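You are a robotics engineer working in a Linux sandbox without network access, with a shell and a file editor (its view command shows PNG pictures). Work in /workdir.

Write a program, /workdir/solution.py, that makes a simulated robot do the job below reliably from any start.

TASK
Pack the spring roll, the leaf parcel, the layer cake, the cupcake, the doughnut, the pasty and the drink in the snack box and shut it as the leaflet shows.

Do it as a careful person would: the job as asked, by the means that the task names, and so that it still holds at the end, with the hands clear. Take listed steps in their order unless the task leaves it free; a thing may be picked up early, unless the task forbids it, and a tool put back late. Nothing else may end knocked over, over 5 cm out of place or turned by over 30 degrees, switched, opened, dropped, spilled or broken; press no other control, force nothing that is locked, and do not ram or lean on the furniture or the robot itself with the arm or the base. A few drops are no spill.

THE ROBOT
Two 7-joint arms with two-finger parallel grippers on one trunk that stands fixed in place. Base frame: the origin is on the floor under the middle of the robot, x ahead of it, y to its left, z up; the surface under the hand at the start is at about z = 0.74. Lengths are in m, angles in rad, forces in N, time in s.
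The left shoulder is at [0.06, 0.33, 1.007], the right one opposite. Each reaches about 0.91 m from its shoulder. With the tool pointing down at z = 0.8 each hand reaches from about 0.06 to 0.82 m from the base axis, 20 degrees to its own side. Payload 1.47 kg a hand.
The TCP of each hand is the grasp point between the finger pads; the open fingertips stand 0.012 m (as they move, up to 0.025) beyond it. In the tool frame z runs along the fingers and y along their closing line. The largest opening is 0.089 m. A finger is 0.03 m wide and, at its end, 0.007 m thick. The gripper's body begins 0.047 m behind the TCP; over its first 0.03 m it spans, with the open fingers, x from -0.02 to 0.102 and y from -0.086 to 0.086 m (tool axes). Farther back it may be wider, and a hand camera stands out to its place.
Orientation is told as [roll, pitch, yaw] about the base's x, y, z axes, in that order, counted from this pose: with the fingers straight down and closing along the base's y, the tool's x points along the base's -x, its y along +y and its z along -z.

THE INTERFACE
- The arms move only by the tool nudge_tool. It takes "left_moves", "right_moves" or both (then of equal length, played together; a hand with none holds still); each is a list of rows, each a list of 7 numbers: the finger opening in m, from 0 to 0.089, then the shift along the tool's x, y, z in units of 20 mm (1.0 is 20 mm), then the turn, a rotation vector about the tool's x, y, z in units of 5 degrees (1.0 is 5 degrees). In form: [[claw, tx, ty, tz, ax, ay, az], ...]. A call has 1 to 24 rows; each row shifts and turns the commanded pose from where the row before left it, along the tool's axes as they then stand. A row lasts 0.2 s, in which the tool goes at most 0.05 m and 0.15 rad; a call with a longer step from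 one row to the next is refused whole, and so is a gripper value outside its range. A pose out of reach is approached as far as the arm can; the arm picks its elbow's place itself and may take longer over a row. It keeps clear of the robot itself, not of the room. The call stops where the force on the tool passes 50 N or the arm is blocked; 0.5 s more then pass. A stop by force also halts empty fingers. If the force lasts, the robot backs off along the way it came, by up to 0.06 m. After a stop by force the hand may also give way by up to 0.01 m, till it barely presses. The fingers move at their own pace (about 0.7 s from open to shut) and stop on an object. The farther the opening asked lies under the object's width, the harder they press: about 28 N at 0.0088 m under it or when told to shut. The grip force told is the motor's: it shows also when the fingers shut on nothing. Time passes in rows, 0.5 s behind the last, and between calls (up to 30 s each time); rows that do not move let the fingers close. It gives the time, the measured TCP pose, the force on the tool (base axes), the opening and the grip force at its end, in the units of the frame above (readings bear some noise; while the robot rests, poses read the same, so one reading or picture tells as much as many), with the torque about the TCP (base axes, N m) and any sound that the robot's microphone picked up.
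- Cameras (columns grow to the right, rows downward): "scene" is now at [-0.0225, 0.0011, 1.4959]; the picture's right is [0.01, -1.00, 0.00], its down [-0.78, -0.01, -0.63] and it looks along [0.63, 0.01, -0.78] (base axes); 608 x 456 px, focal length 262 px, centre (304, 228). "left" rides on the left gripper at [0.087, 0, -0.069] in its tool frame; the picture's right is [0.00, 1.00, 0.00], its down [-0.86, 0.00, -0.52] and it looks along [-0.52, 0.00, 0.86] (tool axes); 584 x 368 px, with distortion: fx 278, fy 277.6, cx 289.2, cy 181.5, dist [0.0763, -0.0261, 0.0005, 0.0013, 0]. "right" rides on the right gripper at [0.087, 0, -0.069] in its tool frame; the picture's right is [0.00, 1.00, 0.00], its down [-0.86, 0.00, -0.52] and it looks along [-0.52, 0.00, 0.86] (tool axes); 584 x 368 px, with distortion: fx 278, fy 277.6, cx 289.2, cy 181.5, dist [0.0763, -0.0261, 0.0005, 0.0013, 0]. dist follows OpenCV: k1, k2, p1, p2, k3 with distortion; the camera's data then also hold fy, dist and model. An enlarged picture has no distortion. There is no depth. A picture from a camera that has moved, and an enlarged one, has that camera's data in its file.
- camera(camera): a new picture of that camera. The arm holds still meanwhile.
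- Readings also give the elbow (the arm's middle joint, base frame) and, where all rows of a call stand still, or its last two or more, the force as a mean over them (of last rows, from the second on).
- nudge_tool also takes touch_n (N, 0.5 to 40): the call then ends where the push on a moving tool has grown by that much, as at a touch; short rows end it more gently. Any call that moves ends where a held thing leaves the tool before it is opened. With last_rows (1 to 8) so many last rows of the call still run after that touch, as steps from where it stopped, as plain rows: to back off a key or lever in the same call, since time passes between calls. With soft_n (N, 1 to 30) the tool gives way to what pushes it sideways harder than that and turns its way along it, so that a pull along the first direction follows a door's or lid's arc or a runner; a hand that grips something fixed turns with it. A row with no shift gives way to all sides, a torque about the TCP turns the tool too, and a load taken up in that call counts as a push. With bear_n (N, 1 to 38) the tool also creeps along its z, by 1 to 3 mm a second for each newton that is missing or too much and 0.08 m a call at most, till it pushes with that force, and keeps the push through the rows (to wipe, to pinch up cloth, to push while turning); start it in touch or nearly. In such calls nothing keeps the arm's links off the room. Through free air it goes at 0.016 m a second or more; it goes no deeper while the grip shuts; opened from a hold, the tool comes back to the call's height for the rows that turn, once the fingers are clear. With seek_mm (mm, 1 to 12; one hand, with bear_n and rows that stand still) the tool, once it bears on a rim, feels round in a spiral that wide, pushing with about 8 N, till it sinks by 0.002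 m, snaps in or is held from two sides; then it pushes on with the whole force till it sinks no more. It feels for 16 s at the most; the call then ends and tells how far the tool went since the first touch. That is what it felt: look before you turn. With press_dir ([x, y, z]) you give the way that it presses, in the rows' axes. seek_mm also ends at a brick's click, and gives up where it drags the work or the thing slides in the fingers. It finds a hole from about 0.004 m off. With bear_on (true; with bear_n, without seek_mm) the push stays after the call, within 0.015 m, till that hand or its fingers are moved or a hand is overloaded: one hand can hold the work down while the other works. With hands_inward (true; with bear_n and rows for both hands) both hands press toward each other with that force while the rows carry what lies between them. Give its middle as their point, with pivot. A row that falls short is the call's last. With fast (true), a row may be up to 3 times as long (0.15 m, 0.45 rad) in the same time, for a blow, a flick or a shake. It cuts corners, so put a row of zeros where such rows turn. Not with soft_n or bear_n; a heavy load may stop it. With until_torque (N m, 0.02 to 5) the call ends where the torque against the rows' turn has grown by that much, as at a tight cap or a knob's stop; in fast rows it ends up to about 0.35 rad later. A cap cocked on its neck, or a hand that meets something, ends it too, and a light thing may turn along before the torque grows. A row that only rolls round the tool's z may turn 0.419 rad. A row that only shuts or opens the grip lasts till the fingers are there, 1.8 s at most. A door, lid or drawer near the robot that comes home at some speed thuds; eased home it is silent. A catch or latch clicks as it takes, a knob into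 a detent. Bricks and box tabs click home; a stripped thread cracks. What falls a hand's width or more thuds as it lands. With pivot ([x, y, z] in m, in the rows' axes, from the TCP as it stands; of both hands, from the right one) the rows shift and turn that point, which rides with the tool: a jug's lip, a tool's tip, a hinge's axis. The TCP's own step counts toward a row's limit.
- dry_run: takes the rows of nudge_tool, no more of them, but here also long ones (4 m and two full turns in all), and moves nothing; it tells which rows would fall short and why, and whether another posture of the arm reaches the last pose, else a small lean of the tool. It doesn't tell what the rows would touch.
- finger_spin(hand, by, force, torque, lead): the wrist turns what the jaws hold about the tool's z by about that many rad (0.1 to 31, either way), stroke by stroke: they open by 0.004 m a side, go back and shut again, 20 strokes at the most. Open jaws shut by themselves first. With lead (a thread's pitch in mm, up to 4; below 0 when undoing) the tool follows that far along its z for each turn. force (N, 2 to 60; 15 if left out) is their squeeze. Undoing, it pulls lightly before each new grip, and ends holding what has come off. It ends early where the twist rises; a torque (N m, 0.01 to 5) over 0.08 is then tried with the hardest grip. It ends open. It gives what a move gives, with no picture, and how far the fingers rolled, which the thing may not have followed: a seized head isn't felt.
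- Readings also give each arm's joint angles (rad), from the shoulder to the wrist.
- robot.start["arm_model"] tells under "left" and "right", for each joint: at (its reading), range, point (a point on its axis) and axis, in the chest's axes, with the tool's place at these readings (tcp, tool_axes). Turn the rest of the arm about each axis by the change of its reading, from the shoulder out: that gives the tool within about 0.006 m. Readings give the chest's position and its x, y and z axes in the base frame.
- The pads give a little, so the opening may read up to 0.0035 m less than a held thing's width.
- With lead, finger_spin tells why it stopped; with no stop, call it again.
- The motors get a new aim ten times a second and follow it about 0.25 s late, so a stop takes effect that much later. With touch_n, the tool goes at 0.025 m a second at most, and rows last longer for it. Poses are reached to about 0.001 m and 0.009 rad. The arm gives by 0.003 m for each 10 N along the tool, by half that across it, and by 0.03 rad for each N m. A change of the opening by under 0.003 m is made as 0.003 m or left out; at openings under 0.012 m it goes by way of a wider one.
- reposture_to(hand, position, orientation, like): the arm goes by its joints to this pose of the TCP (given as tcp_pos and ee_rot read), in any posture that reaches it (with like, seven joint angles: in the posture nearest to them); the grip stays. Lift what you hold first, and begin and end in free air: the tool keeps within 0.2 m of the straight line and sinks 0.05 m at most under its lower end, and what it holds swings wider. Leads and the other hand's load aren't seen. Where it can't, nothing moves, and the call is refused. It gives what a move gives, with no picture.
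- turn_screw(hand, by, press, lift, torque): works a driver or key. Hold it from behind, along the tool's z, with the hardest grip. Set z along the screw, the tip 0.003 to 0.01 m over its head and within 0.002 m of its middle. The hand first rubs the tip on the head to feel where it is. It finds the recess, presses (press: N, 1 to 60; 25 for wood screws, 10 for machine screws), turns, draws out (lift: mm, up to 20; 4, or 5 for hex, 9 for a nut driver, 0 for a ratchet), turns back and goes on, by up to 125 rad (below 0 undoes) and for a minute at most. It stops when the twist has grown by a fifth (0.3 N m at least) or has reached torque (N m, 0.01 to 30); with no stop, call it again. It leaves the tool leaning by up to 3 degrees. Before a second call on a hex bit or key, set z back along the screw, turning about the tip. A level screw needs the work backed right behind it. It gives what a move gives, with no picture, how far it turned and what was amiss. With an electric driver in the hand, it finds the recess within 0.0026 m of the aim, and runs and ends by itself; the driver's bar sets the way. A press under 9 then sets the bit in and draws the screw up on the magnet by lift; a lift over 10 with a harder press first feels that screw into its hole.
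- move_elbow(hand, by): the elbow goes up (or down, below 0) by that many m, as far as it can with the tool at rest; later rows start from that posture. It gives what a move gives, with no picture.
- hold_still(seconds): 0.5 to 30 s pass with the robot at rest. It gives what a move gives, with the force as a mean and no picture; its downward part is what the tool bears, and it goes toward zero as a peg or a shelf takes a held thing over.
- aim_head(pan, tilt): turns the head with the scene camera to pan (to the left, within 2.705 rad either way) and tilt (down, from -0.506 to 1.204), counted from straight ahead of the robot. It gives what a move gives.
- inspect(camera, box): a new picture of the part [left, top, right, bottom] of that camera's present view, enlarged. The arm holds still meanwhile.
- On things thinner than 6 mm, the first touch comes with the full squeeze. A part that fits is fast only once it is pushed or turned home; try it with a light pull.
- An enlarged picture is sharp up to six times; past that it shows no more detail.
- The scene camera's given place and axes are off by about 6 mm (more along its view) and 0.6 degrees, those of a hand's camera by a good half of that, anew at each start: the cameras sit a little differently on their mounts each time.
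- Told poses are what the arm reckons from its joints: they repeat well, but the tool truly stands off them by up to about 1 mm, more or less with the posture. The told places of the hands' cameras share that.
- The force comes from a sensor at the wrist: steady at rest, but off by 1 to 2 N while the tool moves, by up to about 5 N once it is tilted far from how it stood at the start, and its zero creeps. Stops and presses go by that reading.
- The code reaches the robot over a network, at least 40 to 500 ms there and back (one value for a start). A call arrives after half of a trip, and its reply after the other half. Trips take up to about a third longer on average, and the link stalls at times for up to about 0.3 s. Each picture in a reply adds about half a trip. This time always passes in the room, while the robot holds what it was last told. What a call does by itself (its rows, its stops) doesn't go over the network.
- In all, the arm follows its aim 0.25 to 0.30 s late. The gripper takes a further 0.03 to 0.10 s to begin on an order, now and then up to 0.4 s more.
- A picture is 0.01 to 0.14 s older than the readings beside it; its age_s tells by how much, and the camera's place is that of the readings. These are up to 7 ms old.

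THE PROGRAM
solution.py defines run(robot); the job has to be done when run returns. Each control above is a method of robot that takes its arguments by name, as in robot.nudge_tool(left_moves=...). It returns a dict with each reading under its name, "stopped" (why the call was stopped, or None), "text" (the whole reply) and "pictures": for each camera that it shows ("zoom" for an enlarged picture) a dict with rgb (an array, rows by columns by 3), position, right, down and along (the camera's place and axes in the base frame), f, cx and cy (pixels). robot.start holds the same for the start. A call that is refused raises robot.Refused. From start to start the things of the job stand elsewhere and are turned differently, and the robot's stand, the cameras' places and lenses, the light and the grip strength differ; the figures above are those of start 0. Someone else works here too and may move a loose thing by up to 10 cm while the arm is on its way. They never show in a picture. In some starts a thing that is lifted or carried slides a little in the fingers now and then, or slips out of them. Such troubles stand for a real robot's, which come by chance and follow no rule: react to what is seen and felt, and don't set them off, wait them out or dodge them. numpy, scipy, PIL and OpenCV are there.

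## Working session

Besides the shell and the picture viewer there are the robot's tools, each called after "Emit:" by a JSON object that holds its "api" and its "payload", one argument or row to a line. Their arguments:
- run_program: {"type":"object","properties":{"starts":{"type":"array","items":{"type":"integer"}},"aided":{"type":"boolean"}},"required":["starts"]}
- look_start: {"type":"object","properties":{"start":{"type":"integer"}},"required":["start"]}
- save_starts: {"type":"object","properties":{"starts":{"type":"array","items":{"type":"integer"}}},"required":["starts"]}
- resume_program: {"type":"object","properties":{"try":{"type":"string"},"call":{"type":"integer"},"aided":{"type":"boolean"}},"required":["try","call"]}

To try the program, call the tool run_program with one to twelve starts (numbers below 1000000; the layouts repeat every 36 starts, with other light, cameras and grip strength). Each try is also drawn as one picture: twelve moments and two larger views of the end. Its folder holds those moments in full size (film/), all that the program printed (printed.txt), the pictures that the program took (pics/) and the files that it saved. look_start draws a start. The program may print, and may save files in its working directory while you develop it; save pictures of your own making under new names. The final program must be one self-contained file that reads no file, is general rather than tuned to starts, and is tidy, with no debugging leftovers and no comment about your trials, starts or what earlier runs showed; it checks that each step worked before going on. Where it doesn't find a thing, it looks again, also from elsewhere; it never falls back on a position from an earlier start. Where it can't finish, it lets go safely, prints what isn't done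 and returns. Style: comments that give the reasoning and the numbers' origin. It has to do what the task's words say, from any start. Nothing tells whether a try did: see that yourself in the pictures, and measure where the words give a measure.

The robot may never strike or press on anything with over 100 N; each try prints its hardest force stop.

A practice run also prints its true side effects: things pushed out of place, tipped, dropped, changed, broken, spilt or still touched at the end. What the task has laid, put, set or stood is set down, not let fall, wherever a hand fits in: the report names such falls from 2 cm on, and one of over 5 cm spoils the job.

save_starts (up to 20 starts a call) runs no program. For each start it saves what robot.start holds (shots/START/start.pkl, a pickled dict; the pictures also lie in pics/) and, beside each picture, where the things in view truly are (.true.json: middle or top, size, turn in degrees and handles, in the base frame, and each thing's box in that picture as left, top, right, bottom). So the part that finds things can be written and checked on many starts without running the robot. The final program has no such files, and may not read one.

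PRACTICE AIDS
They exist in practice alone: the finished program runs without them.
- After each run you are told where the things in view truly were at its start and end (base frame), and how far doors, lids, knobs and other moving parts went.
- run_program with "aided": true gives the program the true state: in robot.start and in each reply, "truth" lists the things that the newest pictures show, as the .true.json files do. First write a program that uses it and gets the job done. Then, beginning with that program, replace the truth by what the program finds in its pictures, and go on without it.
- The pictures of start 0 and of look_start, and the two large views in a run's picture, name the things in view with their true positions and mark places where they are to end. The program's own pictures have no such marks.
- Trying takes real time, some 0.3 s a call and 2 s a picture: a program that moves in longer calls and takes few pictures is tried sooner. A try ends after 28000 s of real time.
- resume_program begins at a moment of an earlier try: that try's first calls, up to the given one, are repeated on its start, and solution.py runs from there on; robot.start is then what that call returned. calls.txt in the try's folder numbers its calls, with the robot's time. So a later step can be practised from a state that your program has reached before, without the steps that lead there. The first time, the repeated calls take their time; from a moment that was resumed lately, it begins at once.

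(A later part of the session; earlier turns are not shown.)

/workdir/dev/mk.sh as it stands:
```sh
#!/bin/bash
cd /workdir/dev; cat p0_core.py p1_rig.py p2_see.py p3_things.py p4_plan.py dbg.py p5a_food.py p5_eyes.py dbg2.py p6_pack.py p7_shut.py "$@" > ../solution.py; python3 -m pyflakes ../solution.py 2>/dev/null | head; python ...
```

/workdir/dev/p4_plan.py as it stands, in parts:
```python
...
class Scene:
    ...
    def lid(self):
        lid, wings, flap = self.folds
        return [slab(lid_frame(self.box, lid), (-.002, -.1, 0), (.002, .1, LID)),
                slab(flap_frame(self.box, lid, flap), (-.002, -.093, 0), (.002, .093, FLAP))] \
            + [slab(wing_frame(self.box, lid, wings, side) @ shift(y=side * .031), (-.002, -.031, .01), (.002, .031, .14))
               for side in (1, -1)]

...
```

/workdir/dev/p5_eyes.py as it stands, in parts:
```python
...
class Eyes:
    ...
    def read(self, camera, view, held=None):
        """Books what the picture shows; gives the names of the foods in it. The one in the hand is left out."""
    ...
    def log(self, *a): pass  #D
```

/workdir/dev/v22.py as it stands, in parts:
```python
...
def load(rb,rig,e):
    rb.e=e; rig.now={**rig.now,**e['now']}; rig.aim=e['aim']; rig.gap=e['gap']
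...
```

Emit:
{"api": "run_program", "payload": {
  "starts": [63,64,65,66,67,68,69,70,71],
  "aided": true
}}

```text
start 63: the program ran to its end; ended at 626 s after 338 calls; force stops 0; side effects: none; picture: runs/054_start63/film.png
truly, at the start (base frame, m): snack box inside top [0.609, 0.01, 0.742], turned -90.0 degrees; leaf parcel middle [0.747, -0.239, 0.752], turned 79.0 degrees; layer cake middle [0.374, -0.135, 0.752], turned -91.0 degrees; cupcake middle [0.729, 0.304, 0.759], turned 123.0 degrees; doughnut middle [0.739, 0.188, 0.751], turned 178.0 degrees; pasty middle [0.413, 0.053, 0.75], turned -148.0 degrees; drink middle [0.504, 0.285, 0.76], turned -103.0 degrees; snack box middle [0.605, 0.01, 0.741], turned -90.0 degrees; snack box left lid wing middle [0.678, 0.135, 0.886], turned to 0.0 degrees (shut 90.0, open 0.0); snack box left wall top middle [0.605, 0.114, 0.811], turned to 90.0 degrees (shut 90.0, open 0.0); snack box left front ear middle [0.565, 0.114, 0.774], turned to 89.6 degrees (shut 90.0, open 0.0); snack box left outer wall middle [0.605, 0.116, 0.776], turned to 89.6 degrees (shut 90.0, open 0.0); snack box right wall top middle [0.605, -0.094, 0.811], turned to 90.0 degrees (shut 90.0, open 0.0); snack box left inner wall middle [0.605, 0.111, 0.776], turned to 90.0 degrees (shut 90.0, open 0.0); snack box right lid wing middle [0.679, -0.114, 0.886], turned to 0.0 degrees (shut 90.0, open 0.0); snack box right front ear middle [0.565, -0.093, 0.774], turned to 89.6 degrees (shut 90.0, open 0.0)
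truly, at the end (base frame, m): spring roll middle [0.591, 0.085, 0.755], turned -177.0 degrees; doughnut middle [0.649, 0.037, 0.753], turned 151.0 degrees; pasty middle [0.581, 0.029, 0.752], turned 180.0 degrees; snack box middle [0.607, 0.01, 0.741], turned -90.0 degrees; short teal divider middle [0.535, 0.505, 0.768], turned -90.0 degrees; long white divider middle [0.575, 0.505, 0.768], turned -90.0 degrees; snack box left wall top middle [0.608, 0.114, 0.811], turned to 90.3 degrees (shut 90.0, open 0.0); divider rack middle [0.575, 0.505, 0.75], turned -90.0 degrees; snack box right wall top middle [0.606, -0.094, 0.811], turned to 90.1 degrees (shut 90.0, open 0.0); snack box left lid wing middle [0.605, 0.108, 0.783], turned to 88.6 degrees (shut 90.0, open 0.0); snack box left outer wall middle [0.608, 0.116, 0.776], turned to 89.6 degrees (shut 90.0, open 0.0); long white divider middle [0.615, 0.505, 0.768], turned -90.0 degrees; snack box left inner wall middle [0.608, 0.111, 0.776], turned to 89.7 degrees (shut 90.0, open 0.0); snack box tuck flap middle [0.535, 0.011, 0.777], turned to 90.2 degrees (shut 90.0, open 0.0); snack box front wall middle [0.533, 0.011, 0.776], turned to 89.2 degrees (shut 90.0, open 0.0)
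truly, parts that move: snack box left lid wing turns from 90 (shut) to 0 (open) degrees: 0 at the start, 0 to 94.4 on the way, 88.6 at the end; snack box left wall top turns from 90 (shut) to 0 (open) degrees: 90 at the start, 90 to 90.5 on the way, 90.3 at the end; snack box left front ear turns from 90 (shut) to 0 (open) degrees: 89.6 at the start, 89.6 to 89.7 on the way, 89.6 at the end; snack box left outer wall turns from 90 (shut) to 0 (open) degrees: 89.6 at the start, 89.6 to 90 on the way, 89.6 at the end; snack box right wall top turns from 90 (shut) to 0 (open) degrees: 90 at the start, 89.9 to 90.4 on the way, 90.1 at the end; snack box left inner wall turns from 90 (shut) to 0 (open) degrees: 90 at the start, 89.7 to 90.1 on the way, 89.7 at the end; snack box right lid wing turns from 90 (shut) to 0 (open) degrees: 0 at the start, -0.9 to 94.3 on the way, 88.8 at the end; snack box right front ear turns from 90 (shut) to 0 (open) degrees: 89.6 at the start, 89.6 to 89.6 on the way, 89.6 at the end
leaflet [ 0.208 -0.335] -1.2 0.3
survey t31 box [ 1. -0.] spri 5 leaf 1 laye 2 cupc 1 doug 1 past 0 drin 0
spring roll room [-0.12 -0.12] []
sprin l 3.7 1.3 aside
sprin l 0.8 0.0 ok s p t171
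leaf  r 1.1 0.2 ok s p p t250
layer cake room [-0.04 -0.12] []
layer r 0.8 0.0 ok s p t325
cupca l 0.7 0.0 ok s p t380
dough l 0.9 0.0 ok s p t439
pasty l 0.9 0.0 ok s t481
drink l 0.5 0.0 ok s -9,-4/0 t522
shut 0.85 0.84 0.76 0.62
All seven are in the box, and it is shut.

start 64: the program ran to its end; ended at 676 s after 396 calls; force stops 0; side effects: none; picture: runs/054_start64/film.png
truly, at the start (base frame, m): snack box inside top [0.609, -0.14, 0.742], turned -90.0 degrees; leaf parcel middle [0.702, -0.351, 0.752], turned -98.0 degrees; layer cake middle [0.547, -0.329, 0.752], turned 147.0 degrees; cupcake middle [0.615, 0.198, 0.759], turned 88.0 degrees; doughnut middle [0.547, 0.079, 0.751], turned -170.0 degrees; pasty middle [0.767, -0.025, 0.75], turned -150.0 degrees; drink middle [0.809, 0.064, 0.76], turned -126.0 degrees; snack box middle [0.605, -0.14, 0.741], turned -90.0 degrees; snack box tuck flap middle [0.679, -0.14, 0.988], turned to 0.0 degrees (shut 90.0, open 0.0); snack box front wall middle [0.532, -0.14, 0.776], turned to 90.0 degrees (shut 90.0, open 0.0); snack box right wall top middle [0.605, -0.244, 0.811], turned to 90.0 degrees (shut 90.0, open 0.0); snack box right lid wing middle [0.679, -0.264, 0.886], turned to 0.0 degrees (shut 90.0, open 0.0); snack box lid middle [0.679, -0.14, 0.883], turned to 0.0 degrees (shut 90.0, open 0.0); snack box right inner wall middle [0.605, -0.241, 0.776], turned to 90.0 degrees (shut 90.0, open 0.0); snack box right outer wall middle [0.605, -0.246, 0.776], turned to 89.6 degrees (shut 90.0, open 0.0); snack box left lid wing middle [0.679, -0.015, 0.886], turned to 0.0 degrees (shut 90.0, open 0.0)
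truly, at the end (base frame, m): spring roll middle [0.59, -0.064, 0.755], turned 0.0 degrees; snack box inside top [0.611, -0.137, 0.742], turned -90.0 degrees; doughnut middle [0.649, -0.109, 0.753], turned 120.0 degrees; pasty middle [0.578, -0.116, 0.752], turned -180.0 degrees; snack box middle [0.607, -0.137, 0.741], turned -90.0 degrees; short teal divider middle [0.535, 0.355, 0.768], turned -90.0 degrees; long white divider middle [0.575, 0.355, 0.768], turned -90.0 degrees; snack box right front ear middle [0.566, -0.241, 0.775], turned to 89.6 degrees (shut 90.0, open 0.0); snack box right wall top middle [0.607, -0.241, 0.811], turned to 90.2 degrees (shut 90.0, open 0.0); divider rack middle [0.575, 0.355, 0.75], turned -90.0 degrees; long white divider middle [0.615, 0.355, 0.768], turned -90.0 degrees; snack box right lid wing middle [0.604, -0.235, 0.783], turned to 88.6 degrees (shut 90.0, open 0.0); snack box right outer wall middle [0.607, -0.243, 0.776], turned to 89.6 degrees (shut 90.0, open 0.0); snack box front wall middle [0.533, -0.137, 0.776], turned to 89.2 degrees (shut 90.0, open 0.0); snack box tuck flap middle [0.535, -0.137, 0.777], turned to 90.1 degrees (shut 90.0, open 0.0); snack box lid middle [0.606, -0.137, 0.81], turned to 89.6 degrees (shut 90.0, open 0.0)
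truly, parts that move: snack box tuck flap turns from 90 (shut) to 0 (open) degrees: 0 at the start, 0 to 127.3 on the way, 90.1 at the end; snack box front wall turns from 90 (shut) to 0 (open) degrees: 90 at the start, 89.2 to 90 on the way, 89.2 at the end; snack box right wall top turns from 90 (shut) to 0 (open) degrees: 90 at the start, 89.9 to 90.3 on the way, 90.2 at the end; snack box right lid wing turns from 90 (shut) to 0 (open) degrees: 0 at the start, -0.1 to 93.9 on the way, 88.6 at the end; snack box lid turns from 90 (shut) to 0 (open) degrees: 0 at the start, -0.1 to 89.6 on the way, 89.6 at the end; snack box right inner wall turns from 90 (shut) to 0 (open) degrees: 90 at the start, 90 to 90.3 on the way, 90 at the end; snack box right outer wall turns from 90 (shut) to 0 (open) degrees: 89.6 at the start, 89.6 to 90 on the way, 89.6 at the end; snack box left lid wing turns from 90 (shut) to 0 (open) degrees: 0 at the start, -0.3 to 95.2 on the way, 88.6 at the end
leaflet [ 0.217 -0.381] 0.1 0.33
survey t29 box [-1.  2.] spri 2 leaf 4 laye 4 cupc 4 doug 1 past 4 drin 11
spring roll room [-0.16  0.04] []
sprin r 1.0 0.2 ok s p t118
leaf  r 0.7 0.0 ok s p p t187
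layer r 0.7 0.0 ok s p t243
cupca l 0.7 0.0 ok s p t298
dough l 2.5 0.4 aside
dough l 0.9 0.0 ok s p t393
pasty room [-0.2   0.08] []
pasty r 2.6 0.4 aside
pasty r 1.6 0.4 ok s t494
drink l 2.1 0.4 aside
drink l 0.4 0.0 ok s t574
shut 0.88 0.86 0.78 0.77
All seven are in the box, and it is shut.

start 65: the program ran to its end; ended at 639 s after 340 calls; force stops 0; side effects: none; picture: runs/054_start65/film.png
truly, at the start (base frame, m): spring roll middle [0.539, -0.289, 0.753], turned 93.0 degrees; snack box inside top [0.559, 0.01, 0.742], turned -90.0 degrees; leaf parcel middle [0.503, -0.134, 0.752], turned -159.0 degrees; layer cake middle [0.623, -0.161, 0.752], turned 157.0 degrees; cupcake middle [0.514, 0.241, 0.759], turned -55.0 degrees; drink middle [0.736, 0.299, 0.76], turned -63.0 degrees; snack box middle [0.555, 0.01, 0.741], turned -90.0 degrees; snack box tuck flap middle [0.629, 0.01, 0.988], turned to 0.0 degrees (shut 90.0, open 0.0); snack box left lid wing middle [0.628, 0.135, 0.886], turned to 0.0 degrees (shut 90.0, open 0.0); snack box right lid wing middle [0.629, -0.114, 0.886], turned to 0.0 degrees (shut 90.0, open 0.0); snack box left wall top middle [0.555, 0.114, 0.811], turned to 90.0 degrees (shut 90.0, open 0.0); snack box right wall top middle [0.555, -0.094, 0.811], turned to 90.0 degrees (shut 90.0, open 0.0); snack box left front ear middle [0.515, 0.114, 0.774], turned to 89.6 degrees (shut 90.0, open 0.0); snack box lid middle [0.629, 0.01, 0.883], turned to 0.0 degrees (shut 90.0, open 0.0); snack box left outer wall middle [0.555, 0.116, 0.776], turned to 89.6 degrees (shut 90.0, open 0.0); snack box left inner wall middle [0.555, 0.111, 0.776], turned to 90.0 degrees (shut 90.0, open 0.0)
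truly, at the end (base frame, m): spring roll middle [0.535, 0.09, 0.755], turned -180.0 degrees; snack box inside top [0.556, 0.016, 0.742], turned -89.0 degrees; doughnut middle [0.594, 0.043, 0.753], turned 87.0 degrees; pasty middle [0.526, 0.035, 0.752], turned 2.0 degrees; snack box middle [0.552, 0.016, 0.741], turned -89.0 degrees; short teal divider middle [0.485, 0.505, 0.768], turned -90.0 degrees; snack box left wall top middle [0.55, 0.119, 0.811], turned to 89.6 degrees (shut 90.0, open 0.0); long white divider middle [0.525, 0.505, 0.768], turned -90.0 degrees; snack box left lid wing middle [0.548, 0.114, 0.783], turned to 88.8 degrees (shut 90.0, open 0.0); divider rack middle [0.525, 0.505, 0.75], turned -90.0 degrees; snack box right wall top middle [0.554, -0.088, 0.811], turned to 90.7 degrees (shut 90.0, open 0.0); snack box left outer wall middle [0.55, 0.122, 0.776], turned to 89.6 degrees (shut 90.0, open 0.0); snack box left inner wall middle [0.55, 0.117, 0.777], turned to 90.2 degrees (shut 90.0, open 0.0); long white divider middle [0.565, 0.505, 0.768], turned -90.0 degrees; snack box front wall middle [0.478, 0.014, 0.776], turned to 89.2 degrees (shut 90.0, open 0.0); snack box tuck flap middle [0.48, 0.014, 0.776], turned to 89.7 degrees (shut 90.0, open 0.0)
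truly, parts that move: snack box tuck flap turns from 90 (shut) to 0 (open) degrees: 0 at the start, 0 to 129.2 on the way, 89.7 at the end; snack box left lid wing turns from 90 (shut) to 0 (open) degrees: 0 at the start, 0 to 95.6 on the way, 88.8 at the end; snack box right lid wing turns from 90 (shut) to 0 (open) degrees: 0 at the start, -0.3 to 93.8 on the way, 88.6 at the end; snack box left wall top turns from 90 (shut) to 0 (open) degrees: 90 at the start, 89.5 to 90 on the way, 89.6 at the end; snack box right wall top turns from 90 (shut) to 0 (open) degrees: 90 at the start, 90 to 90.9 on the way, 90.7 at the end; snack box left front ear turns from 90 (shut) to 0 (open) degrees: 89.6 at the start, 89.6 to 89.7 on the way, 89.6 at the end; snack box lid turns from 90 (shut) to 0 (open) degrees: 0 at the start, -0.3 to 89.9 on the way, 89.9 at the end; snack box left outer wall turns from 90 (shut) to 0 (open) degrees: 89.6 at the start, 89.6 to 89.9 on the way, 89.6 at the end
leaflet [ 0.198 -0.348] 0.6 0.34
survey t32 box [-1.  3.] spri 3 leaf 2 laye 4 cupc 2 doug 1 past 1 drin 1
sprin r 0.7 0.0 ok s p t88
leaf parcel room [0.   0.08] []
leaf  r 0.8 0.0 ok s p p t182
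layer r 0.7 0.0 ok   gap 28.0 w 27.9 20.2 0.7
 s p t238
cupca l 0.7 0.0 ok   moved at stage 2 False 0.0
cupca l 0.7 0.0 ok s p t310
doughnut room [-0.08  0.  ] []
dough l 1.2 0.2 ok s p t403
pasty room [-0.12  0.04] []
pasty r 1.0 0.0 ok s t480
drink l 0.4 0.0 ok room 2   sag 0.008 over -0.001
 s -12,0/0 t524
shut 0.83 0.83 0.79 0.72
All seven are in the box, and it is shut.

start 66: the program ran to its end; ended at 621 s after 338 calls; force stops 0; side effects: none; picture: runs/054_start66/film.png
truly, at the start (base frame, m): spring roll middle [0.54, -0.192, 0.753], turned -15.0 degrees; snack box inside top [0.609, 0.01, 0.742], turned -90.0 degrees; leaf parcel middle [0.615, -0.284, 0.752], turned -18.0 degrees; cupcake middle [0.645, 0.371, 0.759], turned 68.0 degrees; doughnut middle [0.472, 0.182, 0.751], turned -113.0 degrees; pasty middle [0.704, 0.178, 0.75], turned -150.0 degrees; drink middle [0.644, 0.265, 0.76], turned -161.0 degrees; snack box middle [0.605, 0.01, 0.741], turned -90.0 degrees; snack box left lid wing middle [0.678, 0.135, 0.886], turned to 0.0 degrees (shut 90.0, open 0.0); snack box left wall top middle [0.605, 0.114, 0.811], turned to 90.0 degrees (shut 90.0, open 0.0); snack box left front ear middle [0.565, 0.114, 0.774], turned to 89.6 degrees (shut 90.0, open 0.0); snack box left outer wall middle [0.605, 0.116, 0.776], turned to 89.6 degrees (shut 90.0, open 0.0); snack box left inner wall middle [0.605, 0.111, 0.776], turned to 90.0 degrees (shut 90.0, open 0.0); snack box tuck flap middle [0.679, 0.01, 0.988], turned to 0.0 degrees (shut 90.0, open 0.0); snack box right lid wing middle [0.679, -0.114, 0.886], turned to 0.0 degrees (shut 90.0, open 0.0); snack box right wall top middle [0.605, -0.094, 0.811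], turned to 90.0 degrees (shut 90.0, open 0.0)
truly, at the end (base frame, m): spring roll middle [0.589, 0.087, 0.755], turned 0.0 degrees; snack box inside top [0.609, 0.011, 0.742], turned -90.0 degrees; doughnut middle [0.648, 0.04, 0.753], turned -154.0 degrees; pasty middle [0.58, 0.028, 0.752], turned -180.0 degrees; snack box middle [0.605, 0.011, 0.741], turned -90.0 degrees; short teal divider middle [0.535, 0.505, 0.768], turned -90.0 degrees; long white divider middle [0.575, 0.505, 0.768], turned -90.0 degrees; snack box left wall top middle [0.605, 0.114, 0.811], turned to 90.3 degrees (shut 90.0, open 0.0); divider rack middle [0.575, 0.505, 0.75], turned -90.0 degrees; snack box right wall top middle [0.605, -0.093, 0.811], turned to 89.9 degrees (shut 90.0, open 0.0); snack box left lid wing middle [0.602, 0.109, 0.783], turned to 88.5 degrees (shut 90.0, open 0.0); snack box left outer wall middle [0.605, 0.117, 0.776], turned to 89.6 degrees (shut 90.0, open 0.0); snack box left inner wall middle [0.605, 0.112, 0.776], turned to 89.8 degrees (shut 90.0, open 0.0); long white divider middle [0.615, 0.505, 0.768], turned -90.0 degrees; snack box right inner wall middle [0.605, -0.09, 0.776], turned to 89.7 degrees (shut 90.0, open 0.0); snack box front wall middle [0.531, 0.01, 0.776], turned to 89.2 degrees (shut 90.0, open 0.0)
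truly, parts that move: snack box left lid wing turns from 90 (shut) to 0 (open) degrees: 0 at the start, -0.5 to 94.4 on the way, 88.5 at the end; snack box left wall top turns from 90 (shut) to 0 (open) degrees: 90 at the start, 90 to 90.4 on the way, 90.3 at the end; snack box left front ear turns from 90 (shut) to 0 (open) degrees: 89.6 at the start, 89.6 to 89.7 on the way, 89.6 at the end; snack box left outer wall turns from 90 (shut) to 0 (open) degrees: 89.6 at the start, 89.6 to 89.9 on the way, 89.6 at the end; snack box left inner wall turns from 90 (shut) to 0 (open) degrees: 90 at the start, 89.8 to 90.2 on the way, 89.8 at the end; snack box tuck flap turns from 90 (shut) to 0 (open) degrees: 0 at the start, 0 to 126.6 on the way, 90 at the end; snack box right lid wing turns from 90 (shut) to 0 (open) degrees: 0 at the start, -0.1 to 94.7 on the way, 89 at the end; snack box right wall top turns from 90 (shut) to 0 (open) degrees: 90 at the start, 89.7 to 90 on the way, 89.9 at the end
leaflet [ 0.205 -0.379] -2.0 0.27
survey t30 box [-2.  0.] spri 3 leaf 2 laye 6 cupc 1 doug 3 past 1 drin 1
sprin r 0.7 0.0 ok s p t90
leaf  r 0.7 0.0 ok s p p t157
layer cake room [-0.12 -0.08] []
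layer l 2.9 0.8 aside
   moved at stage 2 False 0.0
layer l 3.0 0.8 aside
layer l 0.9 0.0 ok s p 2,-5/-1 t317
cupca l 0.9 0.2 ok   gap 43.0 w 43.7 13.5 2.1
 s 6,6/0 true+[-2. -5.] p t371
dough l 0.9 0.0 ok s 2,-5/0 box+[-2. -3.] p true+[ 4. -2.] t425
pasty l 0.8 0.0 ok s 0,-8/2 box+[-2. -4.] t469
drink l 0.4 0.0 ok room 2 s 13,0/0 t516
shut 0.66 0.86 0.78 0.57
All seven are in the box, and it is shut.

start 67: the program ran to its end; ended at 571 s after 327 calls; force stops 0; side effects: none; picture: runs/054_start67/film.png
truly, at the start (base frame, m): spring roll middle [0.399, 0.01, 0.753], turned -59.0 degrees; snack box inside top [0.559, -0.04, 0.742], turned -90.0 degrees; leaf parcel middle [0.7, -0.182, 0.752], turned -138.0 degrees; layer cake middle [0.617, -0.205, 0.752], turned 32.0 degrees; cupcake middle [0.542, 0.126, 0.759], turned 121.0 degrees; pasty middle [0.402, 0.249, 0.75], turned -2.0 degrees; drink middle [0.547, 0.209, 0.76], turned -96.0 degrees; snack box middle [0.555, -0.04, 0.741], turned -90.0 degrees; snack box tuck flap middle [0.629, -0.04, 0.988], turned to 0.0 degrees (shut 90.0, open 0.0); snack box left lid wing middle [0.628, 0.085, 0.886], turned to 0.0 degrees (shut 90.0, open 0.0); snack box right lid wing middle [0.629, -0.164, 0.886], turned to 0.0 degrees (shut 90.0, open 0.0); snack box right wall top middle [0.555, -0.144, 0.811], turned to 90.0 degrees (shut 90.0, open 0.0); snack box front wall middle [0.482, -0.04, 0.776], turned to 90.0 degrees (shut 90.0, open 0.0); snack box lid middle [0.629, -0.04, 0.883], turned to 0.0 degrees (shut 90.0, open 0.0); snack box left wall top middle [0.555, 0.064, 0.811], turned to 90.0 degrees (shut 90.0, open 0.0); snack box right inner wall middle [0.555, -0.141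, 0.776], turned to 90.0 degrees (shut 90.0, open 0.0)
truly, at the end (base frame, m): spring roll middle [0.542, 0.035, 0.755], turned -179.0 degrees; doughnut middle [0.599, -0.013, 0.753], turned -176.0 degrees; pasty middle [0.533, -0.021, 0.752], turned 0.0 degrees; snack box middle [0.558, -0.039, 0.741], turned -90.0 degrees; short teal divider middle [0.485, 0.455, 0.768], turned -90.0 degrees; long white divider middle [0.525, 0.455, 0.768], turned -90.0 degrees; snack box right front ear middle [0.518, -0.143, 0.775], turned to 89.6 degrees (shut 90.0, open 0.0); snack box right wall top middle [0.558, -0.143, 0.811], turned to 90.3 degrees (shut 90.0, open 0.0); divider rack middle [0.525, 0.455, 0.75], turned -90.0 degrees; long white divider middle [0.565, 0.455, 0.768], turned -90.0 degrees; snack box right lid wing middle [0.556, -0.138, 0.783], turned to 88.7 degrees (shut 90.0, open 0.0); snack box right outer wall middle [0.558, -0.145, 0.776], turned to 89.6 degrees (shut 90.0, open 0.0); snack box left wall top middle [0.558, 0.064, 0.811], turned to 90.0 degrees (shut 90.0, open 0.0); snack box tuck flap middle [0.486, -0.039, 0.778], turned to 90.3 degrees (shut 90.0, open 0.0); snack box front wall middle [0.484, -0.039, 0.776], turned to 89.2 degrees (shut 90.0, open 0.0); snack box lid middle [0.558, -0.039, 0.81], turned to 89.4 degrees (shut 90.0, open 0.0)
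truly, parts that move: snack box tuck flap turns from 90 (shut) to 0 (open) degrees: 0 at the start, 0 to 126.8 on the way, 90.3 at the end; snack box left lid wing turns from 90 (shut) to 0 (open) degrees: 0 at the start, 0 to 94.2 on the way, 88.6 at the end; snack box right lid wing turns from 90 (shut) to 0 (open) degrees: 0 at the start, -0.3 to 94.4 on the way, 88.7 at the end; snack box right wall top turns from 90 (shut) to 0 (open) degrees: 90 at the start, 90 to 90.6 on the way, 90.3 at the end; snack box front wall turns from 90 (shut) to 0 (open) degrees: 90 at the start, 89.2 to 90 on the way, 89.2 at the end; snack box lid turns from 90 (shut) to 0 (open) degrees: 0 at the start, -0.1 to 89.4 on the way, 89.4 at the end; snack box left wall top turns from 90 (shut) to 0 (open) degrees: 90 at the start, 89.9 to 90.2 on the way, 90 at the end; snack box right inner wall turns from 90 (shut) to 0 (open) degrees: 90 at the start, 89.5 to 90.2 on the way, 89.5 at the end
leaflet [ 0.22  -0.379] -0.0 0.32
survey t31 box [2. 2.] spri 1 leaf 3 laye 3 cupc 3 doug 2 past 2 drin 2
sprin l 1.0 0.0 ok s p t87
leaf parcel room [-0.08  0.  ] []
leaf  r 0.9 0.0 ok s p p t181
layer r 1.0 0.0 ok   gap 28.0 w 28.1 19.1 1.7
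 s p t237
cupcake room [-0.08 -0.08] []
cupca l 0.7 0.0 ok s p t309
dough l 1.5 0.2 ok s 4,0/0 p t380
pasty l 0.9 0.0 ok   gap 30.6 w 31.4 22.4 2.1
 s 9,-3/-1 true+[-9.  0.] t417
drink l 0.4 0.0 ok room 2   moved at stage 1 True 0.062
drink l 0.4 0.0 ok room 2 s -4,0/0 t468
shut 0.85 0.86 0.79 0.82
All seven are in the box, and it is shut.

start 68: the program ran to its end; ended at 763 s after 406 calls; force stops 0; side effects: none; picture: runs/054_start68/film.png
truly, at the start (base frame, m): spring roll middle [0.45, -0.255, 0.753], turned -128.0 degrees; snack box inside top [0.609, -0.09, 0.742], turned -90.0 degrees; leaf parcel middle [0.651, -0.335, 0.752], turned 146.0 degrees; layer cake middle [0.774, -0.216, 0.752], turned -164.0 degrees; cupcake middle [0.698, 0.144, 0.759], turned -176.0 degrees; doughnut middle [0.735, 0.041, 0.751], turned 64.0 degrees; pasty middle [0.39, 0.037, 0.75], turned 52.0 degrees; drink middle [0.62, 0.189, 0.76], turned 115.0 degrees; snack box middle [0.605, -0.09, 0.741], turned -90.0 degrees; snack box left wall top middle [0.605, 0.014, 0.811], turned to 90.0 degrees (shut 90.0, open 0.0); snack box left lid wing middle [0.678, 0.035, 0.886], turned to 0.0 degrees (shut 90.0, open 0.0); snack box left front ear middle [0.565, 0.014, 0.774], turned to 89.6 degrees (shut 90.0, open 0.0); snack box left outer wall middle [0.605, 0.016, 0.776], turned to 89.6 degrees (shut 90.0, open 0.0); snack box left inner wall middle [0.605, 0.011, 0.776], turned to 90.0 degrees (shut 90.0, open 0.0); snack box tuck flap middle [0.679, -0.09, 0.988], turned to 0.0 degrees (shut 90.0, open 0.0); snack box front wall middle [0.532, -0.09, 0.776], turned to 90.0 degrees (shut 90.0, open 0.0)
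truly, at the end (base frame, m): spring roll middle [0.59, -0.013, 0.755], turned 0.0 degrees; doughnut middle [0.649, -0.061, 0.753], turned 84.0 degrees; pasty middle [0.58, -0.068, 0.752], turned -1.0 degrees; snack box middle [0.607, -0.088, 0.741], turned -90.0 degrees; short teal divider middle [0.535, 0.405, 0.768], turned -90.0 degrees; long white divider middle [0.575, 0.405, 0.768], turned -90.0 degrees; snack box right front ear middle [0.566, -0.192, 0.775], turned to 89.6 degrees (shut 90.0, open 0.0); snack box right wall top middle [0.606, -0.192, 0.811], turned to 90.4 degrees (shut 90.0, open 0.0); divider rack middle [0.575, 0.405, 0.75], turned -90.0 degrees; long white divider middle [0.615, 0.405, 0.768], turned -90.0 degrees; snack box right lid wing middle [0.604, -0.186, 0.783], turned to 88.6 degrees (shut 90.0, open 0.0); snack box right outer wall middle [0.606, -0.194, 0.776], turned to 89.6 degrees (shut 90.0, open 0.0); snack box front wall middle [0.533, -0.088, 0.776], turned to 89.2 degrees (shut 90.0, open 0.0); snack box tuck flap middle [0.535, -0.088, 0.777], turned to 89.9 degrees (shut 90.0, open 0.0); snack box lid middle [0.606, -0.088, 0.81], turned to 89.8 degrees (shut 90.0, open 0.0)
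truly, parts that move: snack box left wall top turns from 90 (shut) to 0 (open) degrees: 90 at the start, 89.9 to 90.3 on the way, 90.3 at the end; snack box left lid wing turns from 90 (shut) to 0 (open) degrees: 0 at the start, 0 to 95.8 on the way, 88.5 at the end; snack box left front ear turns from 90 (shut) to 0 (open) degrees: 89.6 at the start, 89.6 to 89.6 on the way, 89.6 at the end; snack box left outer wall turns from 90 (shut) to 0 (open) degrees: 89.6 at the start, 89.6 to 89.7 on the way, 89.6 at the end; snack box left inner wall turns from 90 (shut) to 0 (open) degrees: 90 at the start, 89.8 to 90.1 on the way, 89.8 at the end; snack box tuck flap turns from 90 (shut) to 0 (open) degrees: 0 at the start, 0 to 126.4 on the way, 89.9 at the end; snack box front wall turns from 90 (shut) to 0 (open) degrees: 90 at the start, 89.2 to 90 on the way, 89.2 at the end; snack box right wall top turns from 90 (shut) to 0 (open) degrees: 90 at the start, 90 to 90.6 on the way, 90.4 at the end
leaflet [ 0.224 -0.381] -0.1 0.35
survey t34 box [0. 2.] spri 1 leaf 2 laye 2 cupc 2 doug 4 past 1 drin 2
sprin r 0.8 0.0 ok s p t89
leaf  r 0.8 0.0 ok s p p t160
layer cake room [0.   0.04] []
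layer r 1.1 0.2 oklayer r 0.8 0.0 ok   !! t=318 heard: thu
   lost on the way
layer r 0.8 0.0 ok   gap 27.1 w 27.2 0.7 0.9
 s p t393
cupca l 2.5 0.4 aside
cupca l 0.7 0.0 ok s p t494
doughnut room [-0.04 -0.04] []
dough l 1.2 0.2 ok s p t575
pasty l 0.9 0.0 ok s t613
drink l 0.4 0.0 ok s -5,1/0 t659
shut 0.92 0.89 0.77 0.72
All seven are in the box, and it is shut.

start 69: the program ran to its end; ended at 702 s after 402 calls; force stops 0; side effects: none; picture: runs/054_start69/film.png
truly, at the start (base frame, m): spring roll middle [0.55, -0.409, 0.753], turned 68.0 degrees; snack box inside top [0.559, -0.14, 0.742], turned -90.0 degrees; leaf parcel middle [0.663, -0.322, 0.752], turned -122.0 degrees; cupcake middle [0.576, 0.116, 0.759], turned -72.0 degrees; pasty middle [0.39, -0.022, 0.75], turned 176.0 degrees; drink middle [0.816, 0.024, 0.76], turned -5.0 degrees; snack box middle [0.555, -0.14, 0.741], turned -90.0 degrees; snack box tuck flap middle [0.629, -0.14, 0.988], turned to 0.0 degrees (shut 90.0, open 0.0); snack box left lid wing middle [0.629, -0.015, 0.886], turned to 0.0 degrees (shut 90.0, open 0.0); snack box right lid wing middle [0.629, -0.264, 0.886], turned to 0.0 degrees (shut 90.0, open 0.0); snack box left wall top middle [0.555, -0.036, 0.811], turned to 90.0 degrees (shut 90.0, open 0.0); snack box right wall top middle [0.555, -0.244, 0.811], turned to 90.0 degrees (shut 90.0, open 0.0); snack box left front ear middle [0.515, -0.036, 0.774], turned to 89.6 degrees (shut 90.0, open 0.0); snack box right front ear middle [0.515, -0.243, 0.774], turned to 89.6 degrees (shut 90.0, open 0.0); snack box lid middle [0.629, -0.14, 0.883], turned to 0.0 degrees (shut 90.0, open 0.0); snack box front wall middle [0.482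, -0.14, 0.776], turned to 90.0 degrees (shut 90.0, open 0.0)
truly, at the end (base frame, m): spring roll middle [0.541, -0.063, 0.755], turned 178.0 degrees; snack box inside top [0.56, -0.137, 0.742], turned -90.0 degrees; doughnut middle [0.597, -0.11, 0.753], turned 138.0 degrees; pasty middle [0.53, -0.118, 0.752], turned 180.0 degrees; snack box middle [0.556, -0.137, 0.741], turned -90.0 degrees; short teal divider middle [0.485, 0.355, 0.768], turned -90.0 degrees; long white divider middle [0.525, 0.355, 0.768], turned -90.0 degrees; snack box right front ear middle [0.516, -0.24, 0.775], turned to 89.6 degrees (shut 90.0, open 0.0); snack box right wall top middle [0.556, -0.241, 0.811], turned to 91.0 degrees (shut 90.0, open 0.0); divider rack middle [0.525, 0.355, 0.75], turned -90.0 degrees; long white divider middle [0.565, 0.355, 0.768], turned -90.0 degrees; snack box right lid wing middle [0.553, -0.235, 0.783], turned to 88.6 degrees (shut 90.0, open 0.0); snack box right outer wall middle [0.556, -0.243, 0.776], turned to 89.6 degrees (shut 90.0, open 0.0); snack box tuck flap middle [0.484, -0.137, 0.778], turned to 90.3 degrees (shut 90.0, open 0.0); snack box front wall middle [0.482, -0.137, 0.776], turned to 89.2 degrees (shut 90.0, open 0.0); snack box lid middle [0.556, -0.137, 0.81], turned to 89.4 degrees (shut 90.0, open 0.0)
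truly, parts that move: snack box tuck flap turns from 90 (shut) to 0 (open) degrees: 0 at the start, 0 to 126.2 on the way, 90.3 at the end; snack box left lid wing turns from 90 (shut) to 0 (open) degrees: 0 at the start, -0.2 to 94.5 on the way, 89 at the end; snack box right lid wing turns from 90 (shut) to 0 (open) degrees: 0 at the start, 0 to 94.3 on the way, 88.6 at the end; snack box left wall top turns from 90 (shut) to 0 (open) degrees: 90 at the start, 89.7 to 90 on the way, 89.8 at the end; snack box right wall top turns from 90 (shut) to 0 (open) degrees: 90 at the start, 90 to 91.2 on the way, 91 at the end; snack box left front ear turns from 90 (shut) to 0 (open) degrees: 89.6 at the start, 89.6 to 89.6 on the way, 89.6 at the end; snack box right front ear turns from 90 (shut) to 0 (open) degrees: 89.6 at the start, 89.6 to 89.7 on the way, 89.6 at the end; snack box lid turns from 90 (shut) to 0 (open) degrees: 0 at the start, -0.2 to 89.4 on the way, 89.4 at the end
leaflet [ 0.201 -0.363] -1.5 0.33
survey t31 box [-1.  1.] spri 4 leaf 3 laye 1 cupc 2 doug 1 past 2 drin 1
sprin r 0.7 0.0 ok s p t87
leaf parcel room [0.   0.04] []
leaf  r 0.8 0.0 ok s p p t177
layer r 2.6 0.6 aside
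   gap 28.0 w 28.1 5.2 1.0
layer r 0.8 0.0 ok s p t272
cupca l 0.7 0.0 ok s p t329
doughnut room [0.   0.12] []
dough r 2.7 0.6 aside
dough r 1.0 0.0 ok s p t453
pasty r 0.9 0.0 ok s t490
drink room [-0.04  0.08] []
drink l 2.5 0.8 aside
drink l 0.5 0.0 ok s 12,0/0 t590
shut 0.87 0.88 0.78 0.75
All seven are in the box, and it is shut.

start 70: the program ran to its end; ended at 739 s after 412 calls; force stops 0; side effects: none; picture: runs/054_start70/film.png
truly, at the start (base frame, m): spring roll middle [0.452, -0.342, 0.753], turned -26.0 degrees; snack box inside top [0.609, -0.14, 0.742], turned -90.0 degrees; leaf parcel middle [0.68, -0.323, 0.752], turned -143.0 degrees; cupcake middle [0.472, -0.189, 0.759], turned 119.0 degrees; doughnut middle [0.47, 0.109, 0.751], turned -54.0 degrees; pasty middle [0.574, 0.099, 0.75], turned 45.0 degrees; drink middle [0.791, 0.053, 0.76], turned 10.0 degrees; snack box middle [0.605, -0.14, 0.741], turned -90.0 degrees; snack box left wall top middle [0.605, -0.036, 0.811], turned to 90.0 degrees (shut 90.0, open 0.0); snack box left lid wing middle [0.679, -0.015, 0.886], turned to 0.0 degrees (shut 90.0, open 0.0); snack box left front ear middle [0.565, -0.036, 0.774], turned to 89.6 degrees (shut 90.0, open 0.0); snack box right wall top middle [0.605, -0.244, 0.811], turned to 90.0 degrees (shut 90.0, open 0.0); snack box tuck flap middle [0.679, -0.14, 0.988], turned to 0.0 degrees (shut 90.0, open 0.0); snack box right front ear middle [0.565, -0.243, 0.774], turned to 89.6 degrees (shut 90.0, open 0.0); snack box right lid wing middle [0.679, -0.264, 0.886], turned to 0.0 degrees (shut 90.0, open 0.0); snack box left outer wall middle [0.605, -0.034, 0.776], turned to 89.6 degrees (shut 90.0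, open 0.0)
truly, at the end (base frame, m): spring roll middle [0.593, -0.063, 0.755], turned 1.0 degrees; doughnut middle [0.652, -0.11, 0.753], turned -115.0 degrees; pasty middle [0.584, -0.118, 0.752], turned -180.0 degrees; snack box middle [0.609, -0.138, 0.741], turned -91.0 degrees; short teal divider middle [0.535, 0.355, 0.768], turned -90.0 degrees; snack box right front ear middle [0.568, -0.241, 0.775], turned to 89.6 degrees (shut 90.0, open 0.0); long white divider middle [0.575, 0.355, 0.768], turned -90.0 degrees; snack box right wall top middle [0.608, -0.241, 0.811], turned to 90.3 degrees (shut 90.0, open 0.0); snack box front wall middle [0.535, -0.137, 0.776], turned to 89.2 degrees (shut 90.0, open 0.0); snack box tuck flap middle [0.537, -0.137, 0.775], turned to 89.1 degrees (shut 90.0, open 0.0); divider rack middle [0.575, 0.355, 0.75], turned -90.0 degrees; snack box right lid wing middle [0.606, -0.236, 0.782], turned to 88.5 degrees (shut 90.0, open 0.0); snack box right outer wall middle [0.608, -0.244, 0.776], turned to 89.6 degrees (shut 90.0, open 0.0); long white divider middle [0.615, 0.355, 0.768], turned -90.0 degrees; snack box lid middle [0.609, -0.138, 0.809], turned to 90.5 degrees (shut 90.0, open 0.0)
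truly, parts that move: snack box left wall top turns from 90 (shut) to 0 (open) degrees: 90 at the start, 89.7 to 90 on the way, 89.8 at the end; snack box left lid wing turns from 90 (shut) to 0 (open) degrees: 0 at the start, 0 to 94.7 on the way, 89 at the end; snack box left front ear turns from 90 (shut) to 0 (open) degrees: 89.6 at the start, 89.6 to 89.6 on the way, 89.6 at the end; snack box right wall top turns from 90 (shut) to 0 (open) degrees: 90 at the start, 90 to 90.4 on the way, 90.3 at the end; snack box tuck flap turns from 90 (shut) to 0 (open) degrees: 0 at the start, 0 to 127.6 on the way, 89.1 at the end; snack box right front ear turns from 90 (shut) to 0 (open) degrees: 89.6 at the start, 89.6 to 89.7 on the way, 89.6 at the end; snack box right lid wing turns from 90 (shut) to 0 (open) degrees: 0 at the start, 0 to 93.9 on the way, 88.5 at the end; snack box left outer wall turns from 90 (shut) to 0 (open) degrees: 89.6 at the start, 89.6 to 89.6 on the way, 89.6 at the end
leaflet [ 0.148 -0.343] -3.1 0.36
survey t32 box [2. 0.] spri 3 leaf 0 laye 4 cupc 1 doug 1 past 4 drin 3
sprin r 0.7 0.0 ok s p t89
leaf  r 2.7 0.8 aside
leaf  r 0.8 0.0 ok s p p t199
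layer cake room [-0.2  0. ] ['cupcake']
cupca r 0.7 0.0 oklayer cake room [-0.2  0. ] []
layer r 1.1 0.2 ok s p t328
cupca r 1.1 0.2 ok s p t394
dough l 0.9 0.0 ok   moved at stage 1 True 0.054
dough l 0.9 0.0 ok s p t462
pasty l 1.0 0.0 ok s t512
drink l 2.1 0.4 aside
 s t558
 s t558
 s t558
 s -8,3/0 true+[ 6. -3.] t558
  no push cupcake
  drag cupcake [ 8. -4.] -0.002 1.8
 p t593
drink l 0.5 0.0 ok room 3 s t635
shut 0.90 0.86 0.75 0.74
All seven are in the box, and it is shut.

start 71: the program ran to its end; ended at 663 s after 387 calls; force stops 0; side effects: none; picture: runs/054_start71/film.png
truly, at the start (base frame, m): spring roll middle [0.616, -0.173, 0.753], turned -63.0 degrees; snack box inside top [0.559, 0.01, 0.742], turned -90.0 degrees; leaf parcel middle [0.456, -0.298, 0.752], turned -136.0 degrees; layer cake middle [0.69, -0.176, 0.752], turned 76.0 degrees; doughnut middle [0.418, 0.062, 0.751], turned -8.0 degrees; pasty middle [0.773, 0.259, 0.75], turned -27.0 degrees; drink middle [0.483, 0.262, 0.76], turned 26.0 degrees; snack box middle [0.555, 0.01, 0.741], turned -90.0 degrees; snack box left lid wing middle [0.628, 0.135, 0.886], turned to 0.0 degrees (shut 90.0, open 0.0); snack box left wall top middle [0.555, 0.114, 0.811], turned to 90.0 degrees (shut 90.0, open 0.0); snack box tuck flap middle [0.629, 0.01, 0.988], turned to 0.0 degrees (shut 90.0, open 0.0); snack box lid middle [0.629, 0.01, 0.883], turned to 0.0 degrees (shut 90.0, open 0.0); snack box left outer wall middle [0.555, 0.116, 0.776], turned to 89.6 degrees (shut 90.0, open 0.0); snack box right lid wing middle [0.629, -0.114, 0.886], turned to 0.0 degrees (shut 90.0, open 0.0); snack box left inner wall middle [0.555, 0.111, 0.776], turned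 to 90.0 degrees (shut 90.0, open 0.0); snack box right wall top middle [0.555, -0.094, 0.811], turned to 90.0 degrees (shut 90.0, open 0.0)
truly, at the end (base frame, m): spring roll middle [0.541, 0.084, 0.755], turned 1.0 degrees; snack box inside top [0.562, 0.013, 0.742], turned -91.0 degrees; doughnut middle [0.601, 0.039, 0.753], turned 29.0 degrees; pasty middle [0.532, 0.029, 0.752], turned 0.0 degrees; snack box middle [0.558, 0.013, 0.741], turned -91.0 degrees; short teal divider middle [0.485, 0.505, 0.768], turned -90.0 degrees; long white divider middle [0.525, 0.505, 0.768], turned -90.0 degrees; snack box left wall top middle [0.559, 0.117, 0.811], turned to 89.9 degrees (shut 90.0, open 0.0); divider rack middle [0.525, 0.505, 0.75], turned -90.0 degrees; snack box right wall top middle [0.557, -0.091, 0.811], turned to 90.5 degrees (shut 90.0, open 0.0); snack box left lid wing middle [0.556, 0.111, 0.783], turned to 88.9 degrees (shut 90.0, open 0.0); snack box left outer wall middle [0.559, 0.119, 0.776], turned to 89.6 degrees (shut 90.0, open 0.0); long white divider middle [0.565, 0.505, 0.768], turned -90.0 degrees; snack box left inner wall middle [0.559, 0.114, 0.776], turned to 89.7 degrees (shut 90.0, open 0.0); snack box right inner wall middle [0.557, -0.089, 0.776], turned to 89.7 degrees (shut 90.0, open 0.0); snack box front wall middle [0.484, 0.014, 0.776], turned to 89.2 degrees (shut 90.0, open 0.0)
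truly, parts that move: snack box left lid wing turns from 90 (shut) to 0 (open) degrees: 0 at the start, -0.4 to 95.1 on the way, 88.9 at the end; snack box left wall top turns from 90 (shut) to 0 (open) degrees: 90 at the start, 89.7 to 90 on the way, 89.9 at the end; snack box tuck flap turns from 90 (shut) to 0 (open) degrees: 0 at the start, 0 to 128.2 on the way, 89.9 at the end; snack box lid turns from 90 (shut) to 0 (open) degrees: 0 at the start, -0.3 to 89.8 on the way, 89.8 at the end; snack box left outer wall turns from 90 (shut) to 0 (open) degrees: 89.6 at the start, 89.6 to 89.6 on the way, 89.6 at the end; snack box right lid wing turns from 90 (shut) to 0 (open) degrees: 0 at the start, 0 to 93.7 on the way, 88.4 at the end; snack box left inner wall turns from 90 (shut) to 0 (open) degrees: 90 at the start, 89.7 to 90 on the way, 89.7 at the end; snack box right wall top turns from 90 (shut) to 0 (open) degrees: 90 at the start, 89.9 to 90.6 on the way, 90.5 at the end
leaflet [ 0.191 -0.354] 3.6 0.31
survey t27 box [-1.  0.] spri 1 leaf 1 laye 1 cupc 4 doug 2 past 2 drin 3
sprin r 2.7 0.6 aside
sprin r 0.8 0.0 ok s p t122
leaf  r 0.8 0.0 ok s p p t188
layer r 2.5 0.4 ok s p t247
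cupcake room [-0.16  0.  ] ['doughnut']
dough l 0.9 0.0 ok   sag 0.0 over 0.014
cupcake room [-0.12  0.08] []
cupca r 0.9 0.0 ok s p t379
dough l 1.0 0.0 ok s p t430
pasty l 1.2 0.2 ok s 3,-5/-3 t481
drink l 2.5 0.6 aside
 room 3drink l 0.5 0.0 ok room 3 s -10,-2/0 t562
shut 0.90 0.89 0.78 0.71
All seven are in the box, and it is shut.
```

```bash
cd /workdir/dev; cat > p_doc.py <<'E'
"""Packs seven snacks in a card box, and shuts it as its leaflet shows: wings and tuck flap inside the walls.

The box and the leaflet are found by their edges, the foods by their colours; every picture that is taken corrects
the scene, so a thing that someone moves is followed. Each food is held with 1 to 3 N (it dents from 7), set down in
the middle of the box, where the gripper fits, and pushed from there to its place. Where the open lid stands in the
way of a food, the box is slid aside and later back. Then both hands fold the wings in, and one holds the box while
the other tucks the flap and lowers the lid. Lengths are in m, angles in rad, forces in N.
"""
E
cat > mkfinal.sh <<'E'
#!/bin/bash
cd /workdir/dev; cat p_doc.py p0_core.py p1_rig.py p2_see.py p3_things.py p4_plan.py p5a_food.py p5_eyes.py p6_pack.py p7_shut.py | grep -v '#D$' | python3 -c "
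import sys,re
s=sys.stdin.read(); s=re.sub(r'\n{4,}','\n\n\n',s); open('/workdir/solution.py','w').write(s)"
python3 -m pyflakes ../solution.py 2>/dev/null| head; python3 -c "import ast;ast.parse(open('/workdir/solution.py').read())"; wc -l ../solution.py; grep -n "print(" ../solution.py; awk 'length>130' ../solution.py | wc -l
E
chmod +x mkfinal.sh; ./mkfinal.sh; python3 - <<'E'
import pickle
L=pickle.load(open('/workdir/runs/054_start71/log.pkl','rb'))
for i,e in enumerate(L):
    if 'doughnut' in e['tag'] and e['now']['t']<330: print(i,e['tag'],e['camera'],e['now']['t'],e['now']['left_width'],e['now']['left_finger_force'],e['aim']['left'][:3,3].round(3),e['truth'].get('doughnut',{}).get('centre'),e['now']['left_force'])
E
awk '$2>270 && $2<310' /workdir/runs/054_start71/calls.txt
```

```text
1603 ../solution.py
1601:        print(f"Stopped, as {trouble}. Not packed: {', '.join(left_out) or 'nothing'}. The box isn't shut.")
1603:        print("All seven are in the box, and it is shut.")
5
33 pick pack doughnut 0 left 266.3 0.076 0.1 [0.418 0.064 0.845] [0.418, 0.062, 0.751] [-0.3, 0.2, 0.1]
34 pick pack doughnut 1 left 269.4 0.076 0.0 [0.419 0.062 0.8  ] [0.418, 0.062, 0.751] [-0.2, -0.1, 0.4]
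35 pick pack doughnut 2 left 272.2 0.076 0.0 [0.419 0.062 0.765] [0.418, 0.062, 0.751] [-0.2, -0.3, 0.2]
36 sag pick doughnut 2 left 281.8 0.0484 2.3 [0.419 0.062 0.795] [0.418, 0.062, 0.78] [-0.4, -0.1, 0.2]
37 sag put doughnut  left 284.8 0.0484 2.2 [0.32 0.25 0.86] [0.319, 0.25, 0.845] [-0.4, -0.1, 0.1]
38 put set_aside doughnut  left 293.9 0.0624 0.0 [0.32 0.25 0.86] [0.307, 0.246, 0.751] [-0.5, -0.1, 0.2]
158 272.2 s nudge_tool
159 272.3 s camera
160 274.1 s nudge_tool
161 275.6 s nudge_tool
162 276.4 s nudge_tool
163 277.4 s nudge_tool
164 278.5 s hold_still
165 279.5 s hold_still
166 280.6 s hold_still
167 281.8 s nudge_tool
168 281.9 s camera
169 284.8 s reposture_to
170 284.9 s camera
171 286.7 s nudge_tool
172 289.4 s nudge_tool
173 291.5 s nudge_tool
174 292.5 s nudge_tool
175 293.9 s nudge_tool
176 294.0 s camera
177 303.1 s reposture_to
178 304.1 s nudge_tool
179 306.1 s reposture_to
180 306.1 s camera
181 308.1 s nudge_tool
182 309.5 s nudge_tool
```

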